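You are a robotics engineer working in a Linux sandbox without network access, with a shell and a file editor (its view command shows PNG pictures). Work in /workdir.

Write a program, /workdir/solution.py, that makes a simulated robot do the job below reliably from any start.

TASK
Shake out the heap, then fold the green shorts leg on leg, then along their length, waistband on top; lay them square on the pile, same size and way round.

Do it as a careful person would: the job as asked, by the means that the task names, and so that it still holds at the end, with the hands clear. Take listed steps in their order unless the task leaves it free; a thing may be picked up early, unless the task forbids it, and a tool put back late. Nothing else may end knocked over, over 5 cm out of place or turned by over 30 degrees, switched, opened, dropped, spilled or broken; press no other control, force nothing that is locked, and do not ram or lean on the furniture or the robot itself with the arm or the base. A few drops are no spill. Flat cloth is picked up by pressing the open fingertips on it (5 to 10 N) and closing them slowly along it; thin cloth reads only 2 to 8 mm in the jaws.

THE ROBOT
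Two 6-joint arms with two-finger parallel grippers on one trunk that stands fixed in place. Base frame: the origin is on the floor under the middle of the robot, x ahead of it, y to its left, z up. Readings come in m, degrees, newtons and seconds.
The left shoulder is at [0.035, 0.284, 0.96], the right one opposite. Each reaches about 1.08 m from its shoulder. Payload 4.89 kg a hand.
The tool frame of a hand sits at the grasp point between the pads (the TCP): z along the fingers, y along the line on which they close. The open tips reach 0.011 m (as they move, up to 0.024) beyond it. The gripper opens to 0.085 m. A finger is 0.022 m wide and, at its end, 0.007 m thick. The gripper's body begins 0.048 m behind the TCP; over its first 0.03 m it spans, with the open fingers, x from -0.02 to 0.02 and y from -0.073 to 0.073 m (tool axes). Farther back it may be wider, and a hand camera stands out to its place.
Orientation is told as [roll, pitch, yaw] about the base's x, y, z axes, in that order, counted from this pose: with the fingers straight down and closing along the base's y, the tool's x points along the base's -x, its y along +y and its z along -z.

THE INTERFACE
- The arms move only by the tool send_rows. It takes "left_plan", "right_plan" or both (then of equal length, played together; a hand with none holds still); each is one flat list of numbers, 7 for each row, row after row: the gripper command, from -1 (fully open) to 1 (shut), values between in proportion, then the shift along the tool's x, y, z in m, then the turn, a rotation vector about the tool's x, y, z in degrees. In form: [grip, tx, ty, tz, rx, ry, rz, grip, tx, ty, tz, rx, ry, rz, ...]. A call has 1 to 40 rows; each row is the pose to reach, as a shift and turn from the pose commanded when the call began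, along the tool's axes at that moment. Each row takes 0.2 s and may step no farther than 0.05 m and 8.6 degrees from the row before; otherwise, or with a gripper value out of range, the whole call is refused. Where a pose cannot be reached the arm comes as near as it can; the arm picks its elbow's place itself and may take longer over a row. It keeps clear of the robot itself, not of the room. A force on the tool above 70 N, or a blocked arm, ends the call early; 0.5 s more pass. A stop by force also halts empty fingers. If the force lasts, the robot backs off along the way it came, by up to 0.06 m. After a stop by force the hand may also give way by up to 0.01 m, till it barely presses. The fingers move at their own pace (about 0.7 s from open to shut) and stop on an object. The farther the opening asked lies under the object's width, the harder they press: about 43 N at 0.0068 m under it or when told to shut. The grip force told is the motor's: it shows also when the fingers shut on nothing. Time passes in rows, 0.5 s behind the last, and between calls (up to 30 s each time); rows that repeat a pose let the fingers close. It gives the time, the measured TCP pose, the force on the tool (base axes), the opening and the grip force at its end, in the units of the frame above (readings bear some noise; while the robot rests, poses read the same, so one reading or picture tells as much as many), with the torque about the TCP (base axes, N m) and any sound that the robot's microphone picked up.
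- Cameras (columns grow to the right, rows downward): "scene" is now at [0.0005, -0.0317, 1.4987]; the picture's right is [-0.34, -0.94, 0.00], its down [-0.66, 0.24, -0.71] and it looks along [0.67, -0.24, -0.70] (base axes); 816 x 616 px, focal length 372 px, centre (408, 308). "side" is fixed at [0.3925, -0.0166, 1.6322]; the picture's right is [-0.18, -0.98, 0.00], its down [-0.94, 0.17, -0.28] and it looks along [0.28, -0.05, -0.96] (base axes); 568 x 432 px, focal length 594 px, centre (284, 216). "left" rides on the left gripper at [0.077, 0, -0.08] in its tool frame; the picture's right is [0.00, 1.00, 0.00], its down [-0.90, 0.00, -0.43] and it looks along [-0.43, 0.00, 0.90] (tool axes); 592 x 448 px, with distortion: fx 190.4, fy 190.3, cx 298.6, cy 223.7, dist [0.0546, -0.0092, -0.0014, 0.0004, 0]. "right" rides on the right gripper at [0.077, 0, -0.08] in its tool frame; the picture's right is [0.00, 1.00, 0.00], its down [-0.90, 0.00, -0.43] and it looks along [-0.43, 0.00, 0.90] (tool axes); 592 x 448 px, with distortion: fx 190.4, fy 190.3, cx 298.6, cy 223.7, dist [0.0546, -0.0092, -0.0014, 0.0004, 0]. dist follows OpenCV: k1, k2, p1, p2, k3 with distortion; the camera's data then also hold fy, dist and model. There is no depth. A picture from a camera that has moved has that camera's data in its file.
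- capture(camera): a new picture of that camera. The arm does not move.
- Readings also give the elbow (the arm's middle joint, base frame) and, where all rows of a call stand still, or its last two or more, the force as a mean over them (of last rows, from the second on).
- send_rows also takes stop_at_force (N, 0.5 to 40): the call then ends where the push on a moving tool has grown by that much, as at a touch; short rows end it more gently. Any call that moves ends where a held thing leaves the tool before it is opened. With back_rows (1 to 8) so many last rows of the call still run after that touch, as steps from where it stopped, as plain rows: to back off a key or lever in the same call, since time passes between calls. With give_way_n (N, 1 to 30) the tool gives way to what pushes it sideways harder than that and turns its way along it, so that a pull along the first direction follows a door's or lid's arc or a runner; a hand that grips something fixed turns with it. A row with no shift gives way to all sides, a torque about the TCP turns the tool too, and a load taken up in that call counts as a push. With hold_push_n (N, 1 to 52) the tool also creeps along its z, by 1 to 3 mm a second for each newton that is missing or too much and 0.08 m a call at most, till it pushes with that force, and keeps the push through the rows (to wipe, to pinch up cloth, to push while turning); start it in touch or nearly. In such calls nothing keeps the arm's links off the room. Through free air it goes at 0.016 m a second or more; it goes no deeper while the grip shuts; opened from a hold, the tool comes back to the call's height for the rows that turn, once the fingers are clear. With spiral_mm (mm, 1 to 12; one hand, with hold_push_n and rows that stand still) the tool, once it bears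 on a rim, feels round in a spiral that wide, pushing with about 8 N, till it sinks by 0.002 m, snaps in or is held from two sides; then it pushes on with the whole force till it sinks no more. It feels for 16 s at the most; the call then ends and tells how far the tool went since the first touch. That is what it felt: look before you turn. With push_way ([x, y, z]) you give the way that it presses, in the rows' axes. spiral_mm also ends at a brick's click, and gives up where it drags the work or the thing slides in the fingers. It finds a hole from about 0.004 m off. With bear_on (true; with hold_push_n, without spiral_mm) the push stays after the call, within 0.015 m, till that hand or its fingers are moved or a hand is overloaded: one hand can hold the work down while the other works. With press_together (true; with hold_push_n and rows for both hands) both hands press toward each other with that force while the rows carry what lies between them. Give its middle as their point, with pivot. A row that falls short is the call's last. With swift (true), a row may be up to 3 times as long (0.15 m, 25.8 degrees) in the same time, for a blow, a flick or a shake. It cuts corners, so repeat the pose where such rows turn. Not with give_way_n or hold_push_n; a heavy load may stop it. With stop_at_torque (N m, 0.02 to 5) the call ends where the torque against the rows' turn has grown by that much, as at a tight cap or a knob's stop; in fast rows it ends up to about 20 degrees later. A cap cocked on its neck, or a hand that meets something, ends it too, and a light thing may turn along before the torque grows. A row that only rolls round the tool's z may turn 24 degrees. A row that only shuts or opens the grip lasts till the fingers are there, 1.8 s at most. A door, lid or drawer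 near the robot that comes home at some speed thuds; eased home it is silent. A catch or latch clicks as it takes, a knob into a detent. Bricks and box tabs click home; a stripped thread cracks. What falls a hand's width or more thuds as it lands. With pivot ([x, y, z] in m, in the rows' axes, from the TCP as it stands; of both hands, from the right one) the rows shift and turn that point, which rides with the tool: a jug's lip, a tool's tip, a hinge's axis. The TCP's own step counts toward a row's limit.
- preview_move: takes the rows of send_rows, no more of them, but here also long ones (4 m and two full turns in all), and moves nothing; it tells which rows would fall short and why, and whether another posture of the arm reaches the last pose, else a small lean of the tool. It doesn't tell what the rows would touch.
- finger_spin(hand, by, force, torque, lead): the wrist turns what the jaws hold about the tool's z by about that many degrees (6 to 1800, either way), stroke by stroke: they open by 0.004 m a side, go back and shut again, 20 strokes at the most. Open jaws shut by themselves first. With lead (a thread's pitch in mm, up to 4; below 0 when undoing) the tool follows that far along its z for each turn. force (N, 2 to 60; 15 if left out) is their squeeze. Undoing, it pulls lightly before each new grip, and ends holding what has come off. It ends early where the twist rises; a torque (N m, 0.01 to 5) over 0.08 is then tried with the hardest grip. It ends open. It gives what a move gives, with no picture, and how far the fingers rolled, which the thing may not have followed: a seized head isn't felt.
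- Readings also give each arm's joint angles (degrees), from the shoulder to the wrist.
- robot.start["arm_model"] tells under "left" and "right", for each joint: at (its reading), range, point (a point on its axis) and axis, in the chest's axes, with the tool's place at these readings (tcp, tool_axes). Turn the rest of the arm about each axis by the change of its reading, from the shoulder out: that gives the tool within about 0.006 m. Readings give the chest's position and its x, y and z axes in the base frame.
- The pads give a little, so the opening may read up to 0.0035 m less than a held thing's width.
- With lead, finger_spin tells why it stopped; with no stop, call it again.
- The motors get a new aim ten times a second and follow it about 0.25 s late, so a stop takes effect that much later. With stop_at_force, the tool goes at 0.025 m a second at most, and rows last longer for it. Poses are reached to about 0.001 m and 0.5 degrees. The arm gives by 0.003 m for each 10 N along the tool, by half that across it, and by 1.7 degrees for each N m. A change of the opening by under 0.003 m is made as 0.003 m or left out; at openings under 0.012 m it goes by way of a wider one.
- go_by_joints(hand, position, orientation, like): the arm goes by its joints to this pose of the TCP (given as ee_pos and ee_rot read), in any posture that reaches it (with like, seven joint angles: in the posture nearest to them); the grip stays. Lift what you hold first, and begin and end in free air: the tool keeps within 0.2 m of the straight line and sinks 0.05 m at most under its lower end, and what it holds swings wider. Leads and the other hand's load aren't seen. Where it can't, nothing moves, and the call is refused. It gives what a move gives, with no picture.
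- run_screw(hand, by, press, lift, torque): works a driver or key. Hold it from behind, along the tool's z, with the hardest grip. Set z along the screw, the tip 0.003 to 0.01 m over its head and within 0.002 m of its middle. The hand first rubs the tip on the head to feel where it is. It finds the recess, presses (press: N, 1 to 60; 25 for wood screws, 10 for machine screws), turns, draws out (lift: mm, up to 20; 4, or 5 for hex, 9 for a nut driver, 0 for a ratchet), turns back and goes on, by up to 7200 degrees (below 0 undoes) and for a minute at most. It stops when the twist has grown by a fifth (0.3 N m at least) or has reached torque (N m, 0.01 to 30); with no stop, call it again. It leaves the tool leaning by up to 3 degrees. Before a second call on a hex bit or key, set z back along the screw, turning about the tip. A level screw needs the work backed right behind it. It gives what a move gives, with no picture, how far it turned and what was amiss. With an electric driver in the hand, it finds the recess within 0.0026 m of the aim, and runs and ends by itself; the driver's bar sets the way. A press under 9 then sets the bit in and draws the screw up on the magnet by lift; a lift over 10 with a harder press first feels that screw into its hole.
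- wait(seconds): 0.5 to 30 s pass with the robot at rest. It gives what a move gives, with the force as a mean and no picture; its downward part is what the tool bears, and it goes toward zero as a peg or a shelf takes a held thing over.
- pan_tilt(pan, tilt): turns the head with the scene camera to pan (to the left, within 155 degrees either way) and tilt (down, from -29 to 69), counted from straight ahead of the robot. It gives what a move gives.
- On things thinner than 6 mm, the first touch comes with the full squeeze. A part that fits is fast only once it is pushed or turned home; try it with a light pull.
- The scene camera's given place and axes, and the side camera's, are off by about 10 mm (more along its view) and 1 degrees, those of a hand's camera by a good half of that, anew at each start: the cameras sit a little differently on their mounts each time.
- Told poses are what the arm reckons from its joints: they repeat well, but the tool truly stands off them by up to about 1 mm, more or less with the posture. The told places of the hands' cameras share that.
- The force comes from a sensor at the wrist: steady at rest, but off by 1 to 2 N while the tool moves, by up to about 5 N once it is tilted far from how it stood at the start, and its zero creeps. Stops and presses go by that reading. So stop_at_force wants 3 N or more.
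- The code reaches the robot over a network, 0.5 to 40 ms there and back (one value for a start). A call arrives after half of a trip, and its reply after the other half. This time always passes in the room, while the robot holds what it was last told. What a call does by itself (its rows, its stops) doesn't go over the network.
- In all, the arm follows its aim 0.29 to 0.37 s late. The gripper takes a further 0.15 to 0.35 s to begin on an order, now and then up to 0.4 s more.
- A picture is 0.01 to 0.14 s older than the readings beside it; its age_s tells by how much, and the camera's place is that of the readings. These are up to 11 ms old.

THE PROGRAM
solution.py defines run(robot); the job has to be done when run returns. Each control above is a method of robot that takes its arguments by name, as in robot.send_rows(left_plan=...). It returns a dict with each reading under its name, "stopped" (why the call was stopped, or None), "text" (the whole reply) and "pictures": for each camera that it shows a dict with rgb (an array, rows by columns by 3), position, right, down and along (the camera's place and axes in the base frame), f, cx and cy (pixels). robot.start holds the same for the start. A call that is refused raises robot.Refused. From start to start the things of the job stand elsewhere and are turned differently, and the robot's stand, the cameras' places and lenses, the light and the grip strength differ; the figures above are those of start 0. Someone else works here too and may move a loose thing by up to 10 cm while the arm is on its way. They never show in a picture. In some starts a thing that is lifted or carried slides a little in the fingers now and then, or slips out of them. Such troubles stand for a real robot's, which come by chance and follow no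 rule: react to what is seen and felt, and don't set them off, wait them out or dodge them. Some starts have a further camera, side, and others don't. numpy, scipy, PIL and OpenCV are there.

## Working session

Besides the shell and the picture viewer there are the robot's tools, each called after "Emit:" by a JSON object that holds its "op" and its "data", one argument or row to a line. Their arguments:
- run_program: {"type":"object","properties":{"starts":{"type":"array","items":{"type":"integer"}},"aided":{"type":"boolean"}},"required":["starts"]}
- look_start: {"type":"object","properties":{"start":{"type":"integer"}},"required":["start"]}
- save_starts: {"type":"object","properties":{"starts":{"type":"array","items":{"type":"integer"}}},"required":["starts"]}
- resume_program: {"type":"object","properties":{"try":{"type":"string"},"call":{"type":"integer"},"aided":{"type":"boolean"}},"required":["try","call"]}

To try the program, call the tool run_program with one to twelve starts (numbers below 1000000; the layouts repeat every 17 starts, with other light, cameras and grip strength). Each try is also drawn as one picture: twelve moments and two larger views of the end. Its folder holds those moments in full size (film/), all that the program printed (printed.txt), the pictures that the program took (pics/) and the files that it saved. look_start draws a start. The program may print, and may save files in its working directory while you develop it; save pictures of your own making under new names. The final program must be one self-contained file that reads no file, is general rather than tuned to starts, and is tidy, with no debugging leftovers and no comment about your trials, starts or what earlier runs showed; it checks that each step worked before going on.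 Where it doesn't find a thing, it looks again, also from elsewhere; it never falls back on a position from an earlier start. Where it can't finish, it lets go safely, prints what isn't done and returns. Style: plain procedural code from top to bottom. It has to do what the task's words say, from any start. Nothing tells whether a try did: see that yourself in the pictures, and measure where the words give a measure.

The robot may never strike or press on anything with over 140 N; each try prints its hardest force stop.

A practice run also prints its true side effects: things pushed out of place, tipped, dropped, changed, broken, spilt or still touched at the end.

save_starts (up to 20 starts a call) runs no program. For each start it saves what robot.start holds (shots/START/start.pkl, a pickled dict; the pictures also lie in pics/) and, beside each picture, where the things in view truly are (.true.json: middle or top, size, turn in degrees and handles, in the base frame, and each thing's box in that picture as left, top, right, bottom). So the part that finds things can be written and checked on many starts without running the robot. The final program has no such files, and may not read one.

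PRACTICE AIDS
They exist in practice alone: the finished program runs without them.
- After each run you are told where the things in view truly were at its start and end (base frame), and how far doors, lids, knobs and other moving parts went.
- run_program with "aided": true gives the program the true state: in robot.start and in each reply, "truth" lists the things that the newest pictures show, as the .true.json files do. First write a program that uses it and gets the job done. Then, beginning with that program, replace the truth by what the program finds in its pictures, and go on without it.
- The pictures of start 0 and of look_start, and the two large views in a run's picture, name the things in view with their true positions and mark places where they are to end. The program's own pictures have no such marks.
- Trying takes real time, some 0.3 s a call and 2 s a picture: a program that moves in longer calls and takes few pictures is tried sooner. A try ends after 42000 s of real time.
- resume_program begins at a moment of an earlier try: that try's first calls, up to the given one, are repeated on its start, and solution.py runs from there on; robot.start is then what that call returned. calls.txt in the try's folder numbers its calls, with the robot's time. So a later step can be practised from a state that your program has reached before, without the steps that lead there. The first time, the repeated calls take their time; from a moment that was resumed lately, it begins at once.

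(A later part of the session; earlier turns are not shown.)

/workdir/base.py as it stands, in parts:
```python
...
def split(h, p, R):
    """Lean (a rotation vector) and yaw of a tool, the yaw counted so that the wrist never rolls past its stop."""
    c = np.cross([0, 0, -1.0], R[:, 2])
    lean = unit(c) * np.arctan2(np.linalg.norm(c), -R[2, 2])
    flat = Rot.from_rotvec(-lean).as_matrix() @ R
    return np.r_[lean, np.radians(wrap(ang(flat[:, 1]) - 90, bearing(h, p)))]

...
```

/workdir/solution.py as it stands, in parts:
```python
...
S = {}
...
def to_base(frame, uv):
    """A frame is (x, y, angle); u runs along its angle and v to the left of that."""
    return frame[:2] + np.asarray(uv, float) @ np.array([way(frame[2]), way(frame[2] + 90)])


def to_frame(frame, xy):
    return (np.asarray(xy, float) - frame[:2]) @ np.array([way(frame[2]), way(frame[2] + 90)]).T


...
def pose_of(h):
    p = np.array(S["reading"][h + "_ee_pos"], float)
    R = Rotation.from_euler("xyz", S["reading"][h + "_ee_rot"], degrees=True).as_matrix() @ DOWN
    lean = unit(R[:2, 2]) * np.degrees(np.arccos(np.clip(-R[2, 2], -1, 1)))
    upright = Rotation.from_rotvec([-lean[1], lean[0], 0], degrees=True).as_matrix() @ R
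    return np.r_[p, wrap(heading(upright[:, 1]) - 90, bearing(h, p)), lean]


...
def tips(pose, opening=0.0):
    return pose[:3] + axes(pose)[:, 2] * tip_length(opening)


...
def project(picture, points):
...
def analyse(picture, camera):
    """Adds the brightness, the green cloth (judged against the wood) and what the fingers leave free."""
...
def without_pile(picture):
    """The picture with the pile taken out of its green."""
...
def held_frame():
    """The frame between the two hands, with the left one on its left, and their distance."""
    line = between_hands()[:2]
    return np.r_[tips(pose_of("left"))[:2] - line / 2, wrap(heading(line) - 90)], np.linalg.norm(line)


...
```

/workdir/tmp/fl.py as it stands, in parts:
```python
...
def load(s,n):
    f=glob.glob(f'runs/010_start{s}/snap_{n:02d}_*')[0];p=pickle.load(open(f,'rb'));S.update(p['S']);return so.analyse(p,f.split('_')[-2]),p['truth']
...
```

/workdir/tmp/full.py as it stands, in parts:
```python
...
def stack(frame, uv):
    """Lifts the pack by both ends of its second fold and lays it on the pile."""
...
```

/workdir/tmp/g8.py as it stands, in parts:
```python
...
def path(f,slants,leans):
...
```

View /workdir/tmp/a.png

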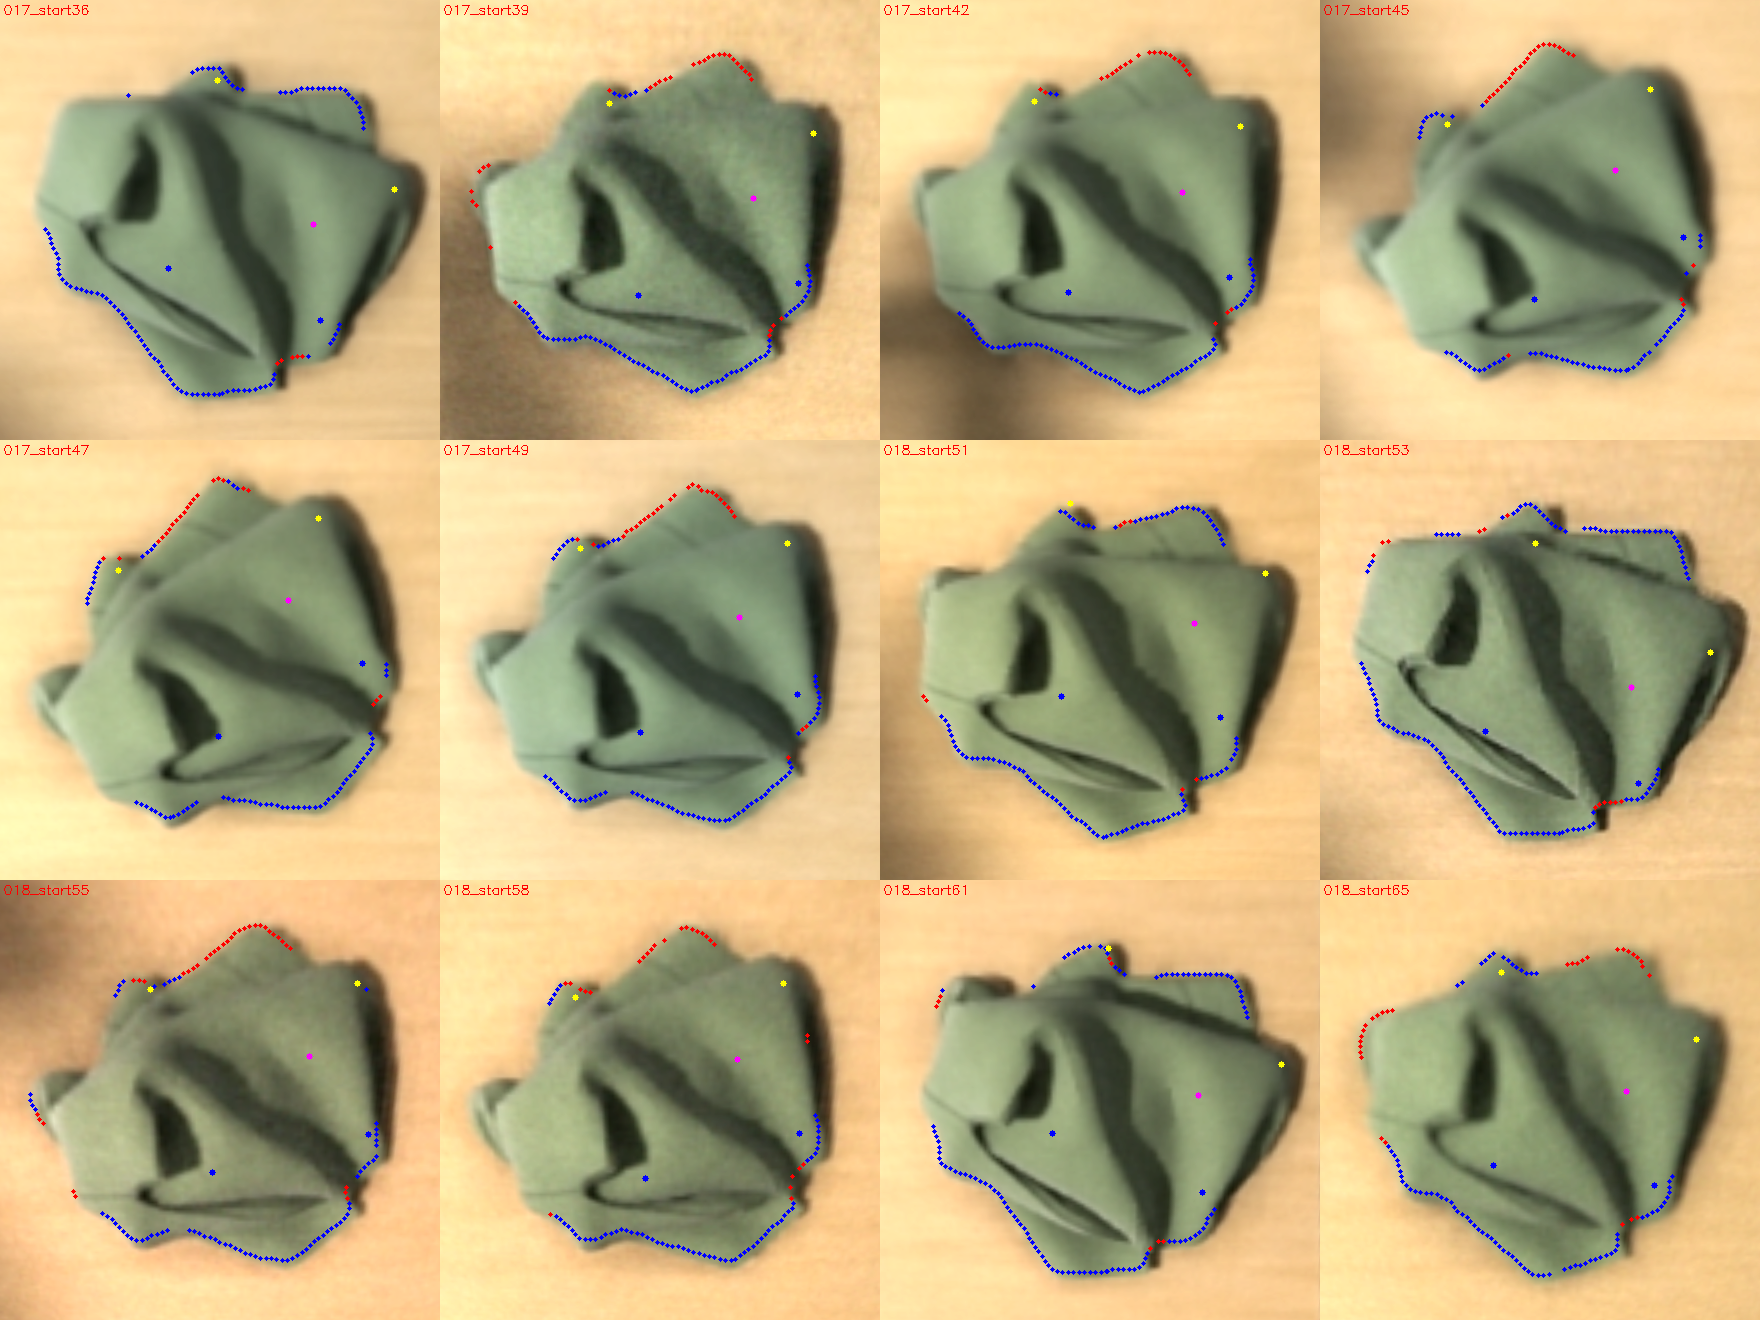

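```bash
cd /workdir; cat > hc.py <<'E'
import sys,re,glob,pickle,cv2,numpy as np
sys.path.insert(0,'/workdir')
import solution as so
rows=[]
for run in sys.argv[1].split(','):
  for f in sorted(glob.glob(f'runs/{run}_start*/snap_*_scene_spread.pkl')):
    d=f.split('/snap')[0];n=int(f.split('snap_')[1][:2])-1
    p=pickle.load(open(glob.glob(f'{d}/snap_{n:02d}_*')[0],'rb'));so.S.update(p['S']);so.S['reading']=p['reading'];p=so.without_pile(so.analyse(p,'scene'))
    fr,span=so.held_frame();top=so.tips(so.pose_of('left'))[2]
    v,drop=np.meshgrid(np.arange(-.36,.36,.005),np.arange(0,.7,.005))
    pl=np.concatenate([so.to_base(fr,np.stack([0*v,v],-1)),top-drop[...,None]],-1);px=so.project(p,pl).astype(np.float32)
    g=(cv2.remap(p['green'],px[...,0],px[...,1],1)>.5).astype(np.uint8)
    k,lab=cv2.connectedComponents(cv2.morphologyEx(g,cv2.MORPH_CLOSE,np.ones((7,3),np.uint8)));g=lab==1+np.argmax(np.bincount(lab[drop<.4])[1:])
    c=np.array(p['truth']['own_corners']);held='';idx=[]
    for h in so.HANDS:
        e=np.linalg.norm(c-p['reading'][h+'_ee_pos'],axis=1);held+='HHWW'[e.argmin()];idx.append(e.argmin())
    dep=top-c[:,2];cv=so.to_frame(fr,c[:,:2])[:,1]
    W=dep[2:][np.argsort(-cv[2:])]
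    F=[p['reading'][h+'_force'][2] for h in so.HANDS]
    rows.append((held,'%s#%d'%(d.split('start')[1],n),'span %.2f area %.3f'%(span,g.sum()*25e-6),'cen %+.3f low %+.3f'%(v[g].mean(),np.average(v[g],weights=drop[g])),'D %.2f true %.2f'%(drop[g].max(),dep.max()),'W(l,r) %.2f %.2f'%tuple(W),'sag %.2f'%drop[g&(abs(v)<.02)].min() if (g&(abs(v)<.02)).any() else ''))
for r in sorted(rows): print(*r)
E
python hc.py 016,017,018
```

```text
HH 0#12 span 0.56 area 0.160 cen -0.056 low -0.070 D 0.41 true 0.38 W(l,r) 0.38 0.34 sag 0.07
HH 1#13 span 0.57 area 0.168 cen +0.006 low +0.008 D 0.41 true 0.41 W(l,r) 0.41 0.40 sag 0.10
HH 10#16 span 0.57 area 0.212 cen -0.067 low -0.065 D 0.46 true 0.41 W(l,r) 0.41 0.41 sag 0.11
HH 12#15 span 0.58 area 0.184 cen -0.035 low -0.037 D 0.48 true 0.41 W(l,r) 0.39 0.41 sag 0.12
HH 13#12 span 0.57 area 0.160 cen +0.001 low +0.002 D 0.51 true 0.41 W(l,r) 0.41 0.41 sag 0.11
HH 14#13 span 0.57 area 0.148 cen +0.035 low +0.041 D 0.37 true 0.36 W(l,r) 0.19 0.36 sag 0.06
HH 16#13 span 0.57 area 0.108 cen +0.061 low +0.064 D 0.32 true 0.34 W(l,r) 0.13 0.34 sag 0.06
HH 3#13 span 0.53 area 0.131 cen -0.049 low -0.056 D 0.38 true 0.38 W(l,r) 0.38 0.29 sag 0.07
HH 36#16 span 0.57 area 0.156 cen -0.014 low -0.021 D 0.40 true 0.37 W(l,r) 0.37 0.28 sag 0.04
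HH 37#13 span 0.57 area 0.159 cen +0.001 low +0.003 D 0.46 true 0.41 W(l,r) 0.40 0.41 sag 0.12
HH 39#13 span 0.56 area 0.155 cen +0.019 low +0.021 D 0.38 true 0.38 W(l,r) 0.35 0.38 sag 0.04
HH 4#12 span 0.52 area 0.153 cen -0.040 low -0.050 D 0.36 true 0.35 W(l,r) 0.34 0.35 sag 0.04
HH 40#12 span 0.57 area 0.151 cen -0.014 low -0.018 D 0.42 true 0.42 W(l,r) 0.42 0.42 sag 0.12
HH 40#21 span 0.35 area 0.075 cen +0.033 low +0.054 D 0.35 true 0.30 W(l,r) 0.04 0.30 sag 0.00
HH 42#12 span 0.57 area 0.168 cen +0.032 low +0.038 D 0.41 true 0.39 W(l,r) 0.31 0.39 sag 0.09
HH 45#20 span 0.57 area 0.165 cen -0.002 low -0.003 D 0.48 true 0.42 W(l,r) 0.42 0.42 sag 0.10
HH 46#12 span 0.56 area 0.157 cen -0.029 low -0.025 D 0.36 true 0.31 W(l,r) 0.12 0.31 sag 0.00
HH 47#20 span 0.57 area 0.166 cen +0.026 low +0.027 D 0.42 true 0.41 W(l,r) 0.38 0.41 sag 0.11
HH 48#13 span 0.51 area 0.133 cen +0.070 low +0.088 D 0.38 true 0.36 W(l,r) 0.29 0.36 sag 0.03
HH 49#13 span 0.57 area 0.163 cen +0.033 low +0.039 D 0.42 true 0.40 W(l,r) 0.38 0.40 sag 0.07
HH 5#16 span 0.57 area 0.169 cen -0.017 low -0.021 D 0.48 true 0.43 W(l,r) 0.39 0.43 sag 0.13
HH 50#16 span 0.57 area 0.168 cen +0.012 low +0.021 D 0.45 true 0.43 W(l,r) 0.41 0.43 sag 0.14
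HH 51#12 span 0.57 area 0.138 cen +0.050 low +0.053 D 0.36 true 0.37 W(l,r) 0.21 0.37 sag 0.07
HH 52#24 span 0.57 area 0.162 cen +0.013 low +0.012 D 0.44 true 0.42 W(l,r) 0.42 0.42 sag 0.14
HH 53#17 span 0.57 area 0.189 cen +0.004 low +0.011 D 0.51 true 0.44 W(l,r) 0.43 0.44 sag 0.13
HH 54#13 span 0.50 area 0.098 cen -0.032 low -0.039 D 0.24 true 0.27 W(l,r) 0.19 0.27 sag 0.00
HH 57#12 span 0.57 area 0.156 cen +0.072 low +0.078 D 0.38 true 0.39 W(l,r) 0.31 0.39 sag 0.07
HH 58#13 span 0.55 area 0.139 cen -0.044 low -0.061 D 0.38 true 0.38 W(l,r) 0.38 0.35 sag 0.06
HH 60#14 span 0.45 area 0.082 cen -0.015 low -0.022 D 0.21 true 0.20 W(l,r) 0.06 0.20 sag 0.02
HH 61#15 span 0.51 area 0.110 cen +0.031 low +0.039 D 0.29 true 0.31 W(l,r) 0.08 0.31 sag 0.00
HH 61#23 span 0.57 area 0.082 cen +0.032 low +0.028 D 0.22 true 0.09 W(l,r) 0.09 0.02 sag 0.02
HH 61#27 span 0.49 area 0.120 cen -0.069 low -0.085 D 0.40 true 0.26 W(l,r) 0.02 0.26 sag 0.03
HH 63#17 span 0.45 area 0.159 cen -0.070 low -0.067 D 0.45 true 0.38 W(l,r) 0.33 0.38 sag 0.07
HH 65#17 span 0.55 area 0.158 cen +0.005 low +0.004 D 0.46 true 0.38 W(l,r) 0.36 0.38 sag 0.09
HH 65#25 span 0.57 area 0.158 cen -0.009 low -0.019 D 0.44 true 0.38 W(l,r) 0.38 0.36 sag 0.08
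HH 67#13 span 0.57 area 0.148 cen +0.043 low +0.046 D 0.44 true 0.38 W(l,r) 0.21 0.38 sag 0.12
HH 7#16 span 0.57 area 0.171 cen +0.034 low +0.043 D 0.45 true 0.40 W(l,r) 0.38 0.40 sag 0.10
HW 12#12 span 0.57 area 0.135 cen -0.057 low -0.077 D 0.42 true 0.42 W(l,r) 0.25 0.02 sag 0.07
HW 2#14 span 0.57 area 0.116 cen -0.050 low -0.068 D 0.39 true 0.37 W(l,r) 0.25 -0.02 sag 0.03
HW 43#14 span 0.45 area 0.109 cen -0.039 low -0.060 D 0.32 true 0.32 W(l,r) 0.28 0.04 sag 0.00
HW 43#17 span 0.37 area 0.073 cen -0.069 low -0.099 D 0.34 true 0.32 W(l,r) 0.32 -0.01 sag 0.00
HW 45#17 span 0.57 area 0.125 cen -0.062 low -0.084 D 0.39 true 0.38 W(l,r) 0.25 -0.02 sag 0.04
HW 46#15 span 0.34 area 0.123 cen -0.087 low -0.122 D 0.46 true 0.39 W(l,r) 0.11 0.01 sag 0.00
HW 46#18 span 0.36 area 0.169 cen -0.111 low -0.137 D 0.62 true 0.56 W(l,r) 0.01 0.32 sag 0.00
HW 46#21 span 0.55 area 0.163 cen -0.079 low -0.091 D 0.38 true 0.35 W(l,r) 0.35 0.21 sag 0.02
HW 5#13 span 0.57 area 0.149 cen -0.066 low -0.099 D 0.42 true 0.38 W(l,r) 0.25 0.04 sag 0.03
HW 50#19 span 0.55 area 0.116 cen -0.075 low -0.097 D 0.41 true 0.35 W(l,r) 0.26 0.00 sag 0.03
HW 50#22 span 0.35 area 0.110 cen -0.085 low -0.113 D 0.56 true 0.55 W(l,r) -0.01 0.33 sag 0.00
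HW 51#16 span 0.32 area 0.098 cen -0.040 low -0.080 D 0.43 true 0.38 W(l,r) 0.15 -0.03 sag 0.00
HW 52#14 span 0.51 area 0.091 cen -0.084 low -0.125 D 0.29 true 0.31 W(l,r) 0.18 0.01 sag 0.04
HW 53#13 span 0.51 area 0.083 cen -0.060 low -0.105 D 0.25 true 0.27 W(l,r) 0.19 0.00 sag 0.03
HW 54#17 span 0.43 area 0.122 cen -0.060 low -0.083 D 0.44 true 0.43 W(l,r) 0.12 -0.02 sag 0.00
HW 54#21 span 0.39 area 0.150 cen -0.058 low -0.067 D 0.59 true 0.56 W(l,r) -0.02 0.32 sag 0.00
HW 54#25 span 0.57 area 0.102 cen -0.032 low -0.062 D 0.42 true 0.35 W(l,r) 0.23 -0.02 sag 0.00
HW 60#18 span 0.35 area 0.133 cen -0.043 low -0.076 D 0.48 true 0.44 W(l,r) 0.07 -0.02 sag 0.03
HW 60#22 span 0.41 area 0.167 cen -0.057 low -0.076 D 0.63 true 0.55 W(l,r) -0.01 0.32 sag 0.00
HW 60#26 span 0.57 area 0.117 cen -0.018 low -0.054 D 0.46 true 0.38 W(l,r) 0.24 -0.03 sag 0.04
HW 61#19 span 0.39 area 0.144 cen -0.017 low -0.055 D 0.52 true 0.47 W(l,r) 0.05 -0.01 sag 0.00
HW 63#13 span 0.56 area 0.147 cen -0.056 low -0.076 D 0.42 true 0.36 W(l,r) 0.26 -0.02 sag 0.04
HW 63#21 span 0.39 area 0.087 cen -0.101 low -0.121 D 0.58 true 0.40 W(l,r) 0.12 0.17 sag 0.04
HW 65#13 span 0.52 area 0.139 cen -0.071 low -0.100 D 0.39 true 0.36 W(l,r) 0.22 -0.01 sag 0.02
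HW 67#17 span 0.44 area 0.159 cen -0.039 low -0.066 D 0.53 true 0.45 W(l,r) 0.14 -0.01 sag 0.03
HW 7#13 span 0.57 area 0.135 cen -0.029 low -0.044 D 0.47 true 0.40 W(l,r) 0.27 -0.03 sag 0.07
WH 10#13 span 0.57 area 0.142 cen +0.048 low +0.079 D 0.42 true 0.39 W(l,r) -0.01 0.24 sag 0.04
WH 36#13 span 0.45 area 0.124 cen +0.011 low +0.031 D 0.42 true 0.42 W(l,r) -0.01 0.18 sag 0.00
WH 40#15 span 0.45 area 0.167 cen +0.054 low +0.087 D 0.55 true 0.51 W(l,r) 0.27 0.07 sag 0.00
WH 40#18 span 0.43 area 0.099 cen +0.000 low +0.005 D 0.38 true 0.37 W(l,r) 0.03 0.20 sag 0.02
WH 43#23 span 0.45 area 0.105 cen +0.004 low +0.015 D 0.29 true 0.27 W(l,r) 0.06 0.27 sag 0.00
WH 50#13 span 0.57 area 0.105 cen +0.054 low +0.069 D 0.42 true 0.43 W(l,r) -0.02 0.28 sag 0.11
WH 55#12 span 0.51 area 0.131 cen +0.024 low +0.044 D 0.43 true 0.42 W(l,r) -0.01 0.22 sag 0.02
WH 55#16 span 0.42 area 0.126 cen +0.061 low +0.107 D 0.45 true 0.58 W(l,r) 0.32 -0.02 sag 0.00
WH 55#20 span 0.54 area 0.124 cen -0.021 low +0.013 D 0.48 true 0.37 W(l,r) -0.01 0.22 sag 0.00
WH 55#24 span 0.35 area 0.090 cen -0.030 low -0.035 D 0.54 true 0.50 W(l,r) -0.02 0.23 sag 0.03
WH 65#21 span 0.39 area 0.155 cen +0.029 low +0.033 D 0.56 true 0.53 W(l,r) 0.31 0.01 sag 0.00
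WW 43#20 span 0.22 area 0.079 cen -0.038 low -0.058 D 0.51 true 0.45 W(l,r) 0.03 -0.02 sag 0.00
```

```bash
cd /workdir && wc -l src/*.py && cat src/a_core.py
```

```text
  390 src/a_core.py
  306 src/b_survey.py
  552 src/c_fold.py
   28 src/x_prev.py
   41 src/y_dry.py
   60 src/z_dev.py
 1377 total
"""Shakes out a heap of green shorts, folds them twice and lays them on their pile."""
import re
import pickle, time  #dev

import cv2
import numpy as np
from scipy.spatial import cKDTree
from scipy.spatial.transform import Rotation

# The cut of the shorts in m: half widths, and lengths counted from the top of the waistband.
WAIST, HIP = 0.184, 0.27
BAND, RISE, LENGTH = 0.034, 0.275, 0.475
# A folded pair, seen from above: u from the second fold to the waistband, v to the left.
PACK = np.array([[0, 0], [0, -0.285], [0.05, -0.31], [0.205, -0.317], [0.205, -0.225], [0.278, -0.195], [0.278, 0]])
SIZE = np.ptp(PACK, axis=0)
MIDDLE = (PACK.min(0) + PACK.max(0)) / 2
# The pile's height over the table, and half the size of the board under it.
PILE_HEIGHT, BOARD = 0.04, np.array([0.163, 0.175])

HANDS = ("left", "right")
SIDE = {"left": 1.0, "right": -1.0}
OTHER = {"left": "right", "right": "left"}
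BASE = {h: np.array([0.06, 0.42 * SIDE[h]]) for h in HANDS}
DOWN = np.diag([-1.0, 1.0, -1.0])
OPEN = 0.085
# Until the first of these times (s) a flaw is a reason to start over; after the second no new attempt begins.
FUSSY, PATIENCE = 560, 800
# What the open gripper hides of the right half of its camera's picture, in focal lengths.
FINGERS = np.array([[0.26, 0.6], [0.26, 0.11], [0.5, 0.11], [2.0, 0.9], [2.0, 2.0]])
S = {}


class Trouble(Exception):
    """A step did not work."""


def demand(good, flaw):
    if not good and S["reading"]["time"] < FUSSY:
        raise Trouble(flaw)
    if not good:
        print("Not quite done:", flaw)


# ---------------------------------------------------------------- plane geometry

def unit(v):
    return np.asarray(v, float) / max(np.linalg.norm(v), 1e-9)


def heading(v):
    return np.degrees(np.arctan2(v[1], v[0]))


def way(angle):
    return np.array([np.cos(np.radians(angle)), np.sin(np.radians(angle))])


def wrap(angle, about=0.0, period=360.0):
    return (angle - about + period / 2) % period - period / 2 + about


def to_base(frame, uv):
    """A frame is (x, y, angle); u runs along its angle and v to the left of that."""
    return frame[:2] + np.asarray(uv, float) @ np.array([way(frame[2]), way(frame[2] + 90)])


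def to_frame(frame, xy):
    return (np.asarray(xy, float) - frame[:2]) @ np.array([way(frame[2]), way(frame[2] + 90)]).T


def resample(polygon, step):
    ring = np.vstack([polygon, polygon[:1]])
    arc = np.r_[0, np.cumsum(np.linalg.norm(np.diff(ring, axis=0), axis=1))]
    marks = np.arange(0, arc[-1], step)
    return np.c_[np.interp(marks, arc, ring[:, 0]), np.interp(marks, arc, ring[:, 1])]


def area(polygon):
    x, y = polygon.T
    return 0.5 * (x @ np.roll(y, -1) - y @ np.roll(x, -1))


# ---------------------------------------------------------------- arms
# A pose is [x, y, z, yaw, lean_x, lean_y]; the lean (degrees) tells where the fingers point.

def axes(pose):
    lean, yaw = (cv2.Rodrigues(np.radians(turn))[0] for turn in ([pose[5], -pose[4], 0.0], [0.0, 0.0, pose[3]]))
    return lean @ yaw @ DOWN


def bearing(h, xy):
    return heading(np.asarray(xy[:2]) - [0.06, 0.3 * SIDE[h]])


def pose_of(h):
    p = np.array(S["reading"][h + "_ee_pos"], float)
    R = Rotation.from_euler("xyz", S["reading"][h + "_ee_rot"], degrees=True).as_matrix() @ DOWN
    lean = unit(R[:2, 2]) * np.degrees(np.arccos(np.clip(-R[2, 2], -1, 1)))
    upright = Rotation.from_rotvec([-lean[1], lean[0], 0], degrees=True).as_matrix() @ R
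    return np.r_[p, wrap(heading(upright[:, 1]) - 90, bearing(h, p)), lean]


def posture(h, pose):
    """How much room the arm has left in this pose (m), and its wrist points and elbow."""
    mirror = np.array([1.0, SIDE[h], 1.0])
    shoulder = np.array([0.06, 0.42, 0.96])
    R = axes(pose)
    x, z = R[:, 0] * mirror, R[:, 2] * mirror
    outer = pose[:3] * mirror - 0.242 * z - shoulder
    radius = max(np.hypot(outer[0], outer[1]), 0.13)
    turn = np.arctan2(outer[1], outer[0]) + np.arcsin(0.127 / radius)
    normal = np.array([np.sin(turn), -np.cos(turn), 0.0])
    link = unit(np.cross(normal, z))
    middle = outer - 0.1 * link
    inner = middle - 0.127 * normal
    span = np.linalg.norm(inner)
    ahead = (0.425 ** 2 - 0.392 ** 2 + span ** 2) / (2 * span)
    elbow = (ahead * inner + np.cross(normal, inner) * np.sqrt(max(0.425 ** 2 - ahead ** 2, 0))) / span
    bend = np.degrees(np.arccos(np.clip(z @ normal, -1, 1)))
    roll = np.degrees(np.arctan2(np.cross(-link, x) @ z, -link @ x))
    camera = pose[2] + R[2] @ [0.08, 0, -0.085] - S["table"]
    room = min(0.8 - span, radius - 0.3, (65 - abs(bend - 90)) / 200, (160 - abs(roll)) / 200, camera - 0.04)
    return room, (np.array([outer, middle, inner, elbow]) + shoulder) * mirror


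def arm_balls(h, pose):
    """Centres and radii of balls that fill the hand and the arm, with the room that the arms keep from each other."""
    outer, middle, inner, elbow = posture(h, pose)[1]
    shoulder, inward = np.r_[BASE[h], 0.96], unit(middle - inner)
    hand = np.array([[0, 0, 0], [0, 0.04, -0.055], [0, -0.04, -0.055], [0.08, 0, -0.085], [0, 0, -0.08], [0, 0, -0.13],
                     [0, 0, -0.18], [0, 0, -0.267]])
    centres = np.vstack([pose[:3] + hand @ axes(pose).T, np.linspace(outer, middle, 3)[1:], np.linspace(middle, inner, 3)[1:],
                         np.linspace(inner, elbow, 9)[1:], np.linspace(shoulder, elbow, 12) + 0.139 * inward,
                         elbow + 0.075 * (shoulder - elbow) + 0.16 * inward])
    return centres, np.repeat([0.025, 0.036, 0.06, 0.056, 0.048, 0.085], [1, 3, 2, 6, 20, 1])


def arm_gap(poses):
    (a, ra), (b, rb) = (arm_balls(h, poses[h]) for h in HANDS)
    return (np.linalg.norm(a[:, None] - b, axis=2) - ra[:, None] - rb).min()


def reachable(h, xy, height, yaw, lean=(0, 0), along=None, most=60):
    """The pose at this height over the table, with the lean nearest to the wanted one that the arm can take.

    Where no lean will do, it is the nearest place that the arm can reach.
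    """
    along = way(bearing(h, xy)) if along is None else along
    leans = [share * np.array(lean) + extra * along for share in ((1, 0.5, 0) if np.any(lean) else (1,))
             for extra in range(-most, most + 1, 5)]
    leans = sorted([v for v in leans if np.linalg.norm(v) < most + 1], key=lambda v: np.linalg.norm(v - lean))
    tries = []
    for tried in leans:
        pose = np.r_[xy, S["table"] + height, yaw, tried]
        tries.append((posture(h, pose)[0], pose))
        if tries[-1][0] > 0:
            return pose
    pose = max(tries, key=lambda tried: tried[0])[1]
    inward = np.r_[unit(BASE[h] - xy) * np.sign(np.linalg.norm(BASE[h] - xy) - 0.6), 0, 0, 0, 0]
    return next((pose + k * inward for k in np.arange(0.005, 0.3, 0.005) if posture(h, pose + k * inward)[0] > 0), pose)


def tip_length(opening):
    """How far the fingertips reach beyond the grasp point."""
    return 0.011 + 0.0575 * (np.sqrt(1 - (0.6436 - (OPEN - opening) / 0.115) ** 2) - 0.7654)


def tips(pose, opening=0.0):
    return pose[:3] + axes(pose)[:, 2] * tip_length(opening)


def on_tips(h, xy, height, yaw, opening=0.0, lean=(0, 0), along=None, most=60):
    """The pose that has the middle between the fingertips over xy and the lower fingertip at this height."""
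    pose = reachable(h, xy, height + 0.025, yaw, lean, along, most)
    R = axes(pose)
    pose[2] = S["table"] + height + 0.011 * abs(R[2, 0]) + (opening / 2 + 0.007) * abs(R[2, 1])
    pose[:3] -= R[:, 2] * tip_length(opening)
    return pose


def moved(h, pose, shift):
    return reachable(h, pose[:2] + shift[:2], pose[2] + shift[2] - S["table"], pose[3], pose[4:])


def width(h):
    return S["reading"][h + "_gripper_width"]


def check_hold():
    empty = [h for h in S["holding"] if width(h) < 0.0008]
    S["holding"] -= set(empty)
    if empty:
        raise Trouble("the %s hand has no cloth" % empty[0])


def play(paths, again=6, **options):
    """Sends paths, lists of (pose, opening) by hand. Returns whether a wanted touch ended them."""
    plans = {}
    for h, path in paths.items():
        now = pose_of(h)
        R = axes(now)
        rows = [[1 - 2 * opening / OPEN, *(R.T @ (pose[:3] - now[:3])),
                 *Rotation.from_matrix(R.T @ axes(pose)).as_rotvec(degrees=True)] for pose, opening in path[:40]]
        plans[h + "_plan"] = np.ravel(rows).tolist()
        S["opening"][h] = path[-1][1]
    try:
        S["reading"] = S["robot"].send_rows(**plans, **options)
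    except S["robot"].Refused as why:
        raise Trouble("a move was refused: %s" % why)
    stop = S["reading"]["stopped"]
    if stop: log("stop " + stop)  #dev
    check_hold()
    if stop and "left the tool" not in stop:
        if "stop_at_force" in options:
            return True
        raise Trouble(stop)
    marks = [dict(zip(paths, (pose for pose, _ in row))) for row in zip(*paths.values())]
    miss = [max(np.linalg.norm(pose_of(h)[:3] - mark[h][:3]) for h in paths) for mark in marks[:40]]
    if miss[-1] > 0.03: log("short %d %s" % (np.argmin(miss), S["reading"]["text"][:400].replace("\n", " ")))  #dev
    rest = marks[np.argmin(miss) + 1:] if stop or (miss[-1] > 0.03 and not options) else marks[40:]
    if not rest:
        return False
    if not again:
        raise Trouble("the arms do not get there")
    rest = steps({h: pose_of(h) for h in paths}, rest[0], 0.045, 8) + rest[1:]
    return play({h: [(mark[h], S["opening"][h]) for mark in rest] for h in paths}, again - 1, **options)


def steps(start, end, step, turn):
    """Rows from one set of poses to another, none longer than step (m) or turn (degrees)."""
    count = 1
    for h in start:
        marks = Rotation.from_matrix([axes(pose) for pose in np.linspace(start[h], end[h], 7)])
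        angle = 6 * np.degrees((marks[:-1].inv() * marks[1:]).magnitude().max())
        count = max(count, np.linalg.norm(end[h][:3] - start[h][:3]) / step, angle / turn)
    count = int(np.ceil(count - 1e-6))
    return [{h: start[h] + (end[h] - start[h]) * k / count for h in start} for k in range(1, count + 1)]


def route(stations, step):
    """The rows through stations, poses by hand; None if the arms would meet on the way."""
    now = {h: pose_of(h) for h in HANDS}
    least_gap = min(arm_gap(now) - 0.005, 0.0)
    rows = []
    for station in stations:
        end = {h: np.array(station.get(h, now[h]), float) for h in HANDS}
        for h in HANDS:
            end[h][3] = wrap(end[h][3], bearing(h, end[h]))
        rows += steps(now, end, step, 8.2)
        now = end
    if min(arm_gap(row) for row in rows) < least_gap: log("gaps %s %s" % (np.round([arm_gap(row) for row in rows], 2), min(rows, key=arm_gap)))  #dev
    return rows if min(arm_gap(row) for row in rows) >= least_gap else None


def go(*stations, step=0.048, opening=None, **options):
    """Moves through stations; where the arms would meet on the way to the first, one hand goes ahead."""
    for lead in [[]] + [[{h: pose}] for h, pose in stations[0].items() if len(S["holding"]) < 2]:
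        rows = route(lead + list(stations), step)
        if rows:
            break
    else:
        raise Trouble("the arms would meet")
    moving = [h for h in HANDS if any(h in station for station in stations)]
    opening = {**S["opening"], **(opening or {})}
    return play({h: [(row[h], opening[h]) for row in rows] for h in moving}, **options)


def shifted(hands, shift):
    return {h: pose_of(h) + np.r_[shift, 0, 0, 0] for h in hands}


def set_jaws(hands, opening):
    S["holding"] -= set(hands)
    play({h: [(pose_of(h), opening)] for h in hands})


def parked(h):
    y = SIDE[h] * max(SIDE[h] * S["work"][1] + 0.45, 0.25)
    return reachable(h, np.array([0.52, y]), 0.36, -45 * SIDE[h])


def with_other(poses):
    """Adds a pose for the other hand: parked, or leaned out of the way if it holds cloth."""
    for h in set(HANDS) - set(poses):
        tries = [moved(h, pose_of(h) - [0, 0, 0, 0, 0, lean * SIDE[h]], [0, 0, 0]) for lean in range(0, 50, 10)]
        tries = tries if h in S["holding"] else [parked(h)]
        poses = {**poses, h: max(tries, key=lambda pose: min(arm_gap({**poses, h: pose}), 0.04))}
    return poses


# ---------------------------------------------------------------- pictures

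def project(picture, points):
    d = np.asarray(points, float) - picture["position"]
    depth = d @ picture["along"]
    x, y = (d @ picture[k] / np.maximum(depth, 1e-3) for k in ("right", "down"))
    if picture.get("dist") is not None:
        k1, k2, p1, p2, k3 = picture["dist"]
        r = np.minimum(x * x + y * y, 4.5)
        gain = 1 + k1 * r + k2 * r ** 2 + k3 * r ** 3
        x, y = x * gain + 2 * p1 * x * y + p2 * (r + 2 * x * x), y * gain + p1 * (r + 2 * y * y) + 2 * p2 * x * y
    pixels = np.stack([picture["cx"] + picture["f"] * x, picture["cy"] + picture.get("fy", picture["f"]) * y], -1)
    return np.where((depth > 0.01)[..., None], np.clip(pixels, -1e4, 1e4), -1e4)


def take(camera):
    picture = S["robot"].capture(camera=camera)["pictures"][camera]
    if camera == "left":
        picture["position"] = picture["position"] + axes(pose_of(camera))[:, :2] @ S["camera shift"]
    keep(picture, camera)  #dev
    return analyse(picture, camera)


def analyse(picture, camera):
    """Adds the brightness, the green cloth (judged against the wood) and what the fingers leave free."""
    rgb = cv2.GaussianBlur(picture["rgb"].astype(np.float32), (0, 0), 0.8) + 4
    over_red, over_blue = np.log(rgb[..., 1] / rgb[..., 0]), np.log(rgb[..., 1] / rgb[..., 2])
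    if camera not in S["wood"]:
        wood = (over_blue - over_red > 0.3) & (over_red < 0) & (rgb.mean(-1) > 70)
        if wood.sum() > 2000:
            S["wood"][camera] = np.median(over_red[wood]), np.median(over_blue[wood])
    red, blue = S["wood"].get(camera, (-0.16, 0.37))
    a, b = over_red - red, over_blue - blue
    green = ((a > 0.15) & (b > -0.25) & (a + b > 0.04) & (rgb[..., 0] < 235)).astype(np.uint8)
    free = np.ones(green.shape, np.float32)
    if camera in HANDS:
        outline = np.vstack([FINGERS, FINGERS[::-1] * [-1, 1]]) * picture["f"] + [picture["cx"], picture["cy"]]
        cv2.fillPoly(free, [outline.astype(np.int32)], 0)
    return dict(picture, free=free, warmth=over_blue - over_red, light=np.log(picture["rgb"].mean(-1, dtype=np.float32) + 4),
                green=cv2.morphologyEx(green, cv2.MORPH_OPEN, np.ones((2, 2), np.uint8)).astype(np.float32))


def sample(picture, layer, xy, z):
    """A layer of the picture at a grid of places on a level plane."""
    pixels = project(picture, np.concatenate([xy, np.full(xy.shape[:2] + (1,), z)], -1)).astype(np.float32)
    return cv2.remap(picture[layer], pixels[..., 0], pixels[..., 1], cv2.INTER_LINEAR)


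def grid(centre, half, step, angle=0.0):
    marks = np.arange(-half, half, step)
    return to_base(np.r_[centre, angle], np.stack(np.meshgrid(marks, marks, indexing="ij"), -1))


def without_pile(picture):
    """The picture with the pile taken out of its green."""
    rim = to_base(S["pile"], PACK + 0.015 * np.sign(PACK - PACK.mean(0)))
    rim = resample(rim, 0.04)
    box = np.vstack([np.c_[rim, np.full(len(rim), S["table"] + z)] for z in (0.005, PILE_HEIGHT + 0.005)])
    pixels = project(picture, box)
    pixels = pixels[np.abs(pixels).max(1) < 5000].astype(np.int32)
    green = picture["green"].copy()
    if len(pixels) > 2:
        cv2.fillConvexPoly(green, cv2.convexHull(pixels), 0)
    return dict(picture, green=green)


def outlines(picture, centre, z, half=0.55, step=0.0025):
    """The outlines (counter-clockwise, a point every 4 mm) of the green things on a plane, largest first."""
    xy = grid(centre, half, step)
    mask = ((sample(picture, "green", xy, z) > 0.5) & (sample(picture, "free", xy, z) > 0.5)).astype(np.uint8)
    mask = cv2.morphologyEx(mask, cv2.MORPH_CLOSE, np.ones((3, 3), np.uint8))
    mask = cv2.morphologyEx(mask, cv2.MORPH_OPEN, np.ones((3, 3), np.uint8))
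    found = []
    for contour in cv2.findContours(mask, cv2.RETR_EXTERNAL, cv2.CHAIN_APPROX_NONE)[0]:
        ring = xy[contour[:, 0, 1], contour[:, 0, 0]]
        if abs(area(ring)) > 0.003:
            ring = sum(np.roll(ring, k, 0) for k in (-1, 0, 1)) / 3
            found.append(resample(ring if area(ring) > 0 else ring[::-1], 0.004))
    return sorted(found, key=area, reverse=True)


def match(outline, shape, angles):
    """The frame in which the shape lies best on the outline, and the distance left between them."""
    points = resample(shape, 0.005)
    tree, own_tree = cKDTree(outline), cKDTree(points)
    fits = []
    for angle in angles:
        frame = np.r_[outline.mean(0) - to_base(np.array([0, 0, angle]), points.mean(0)), angle]
        for _ in range(30):
            placed = to_base(frame, points)
            distance, index = tree.query(placed)
            weight = 1 / np.maximum(distance, 0.004)
            middle, aim = np.average(placed, 0, weight), np.average(outline[index], 0, weight)
            m = ((placed - middle) * weight[:, None]).T @ (outline[index] - aim)
            turn = np.degrees(np.arctan2(m[0, 1] - m[1, 0], m[0, 0] + m[1, 1]))
            frame = np.r_[to_base(np.r_[aim, turn], frame[:2] - middle), frame[2] + turn]
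        error = np.r_[distance, own_tree.query(to_frame(frame, outline))[0]]
        fits.append((np.sqrt(np.mean(error ** 2)), np.r_[frame[:2], wrap(frame[2])]))
    error, frame = min(fits, key=lambda fit: fit[0])
    return frame, error
```

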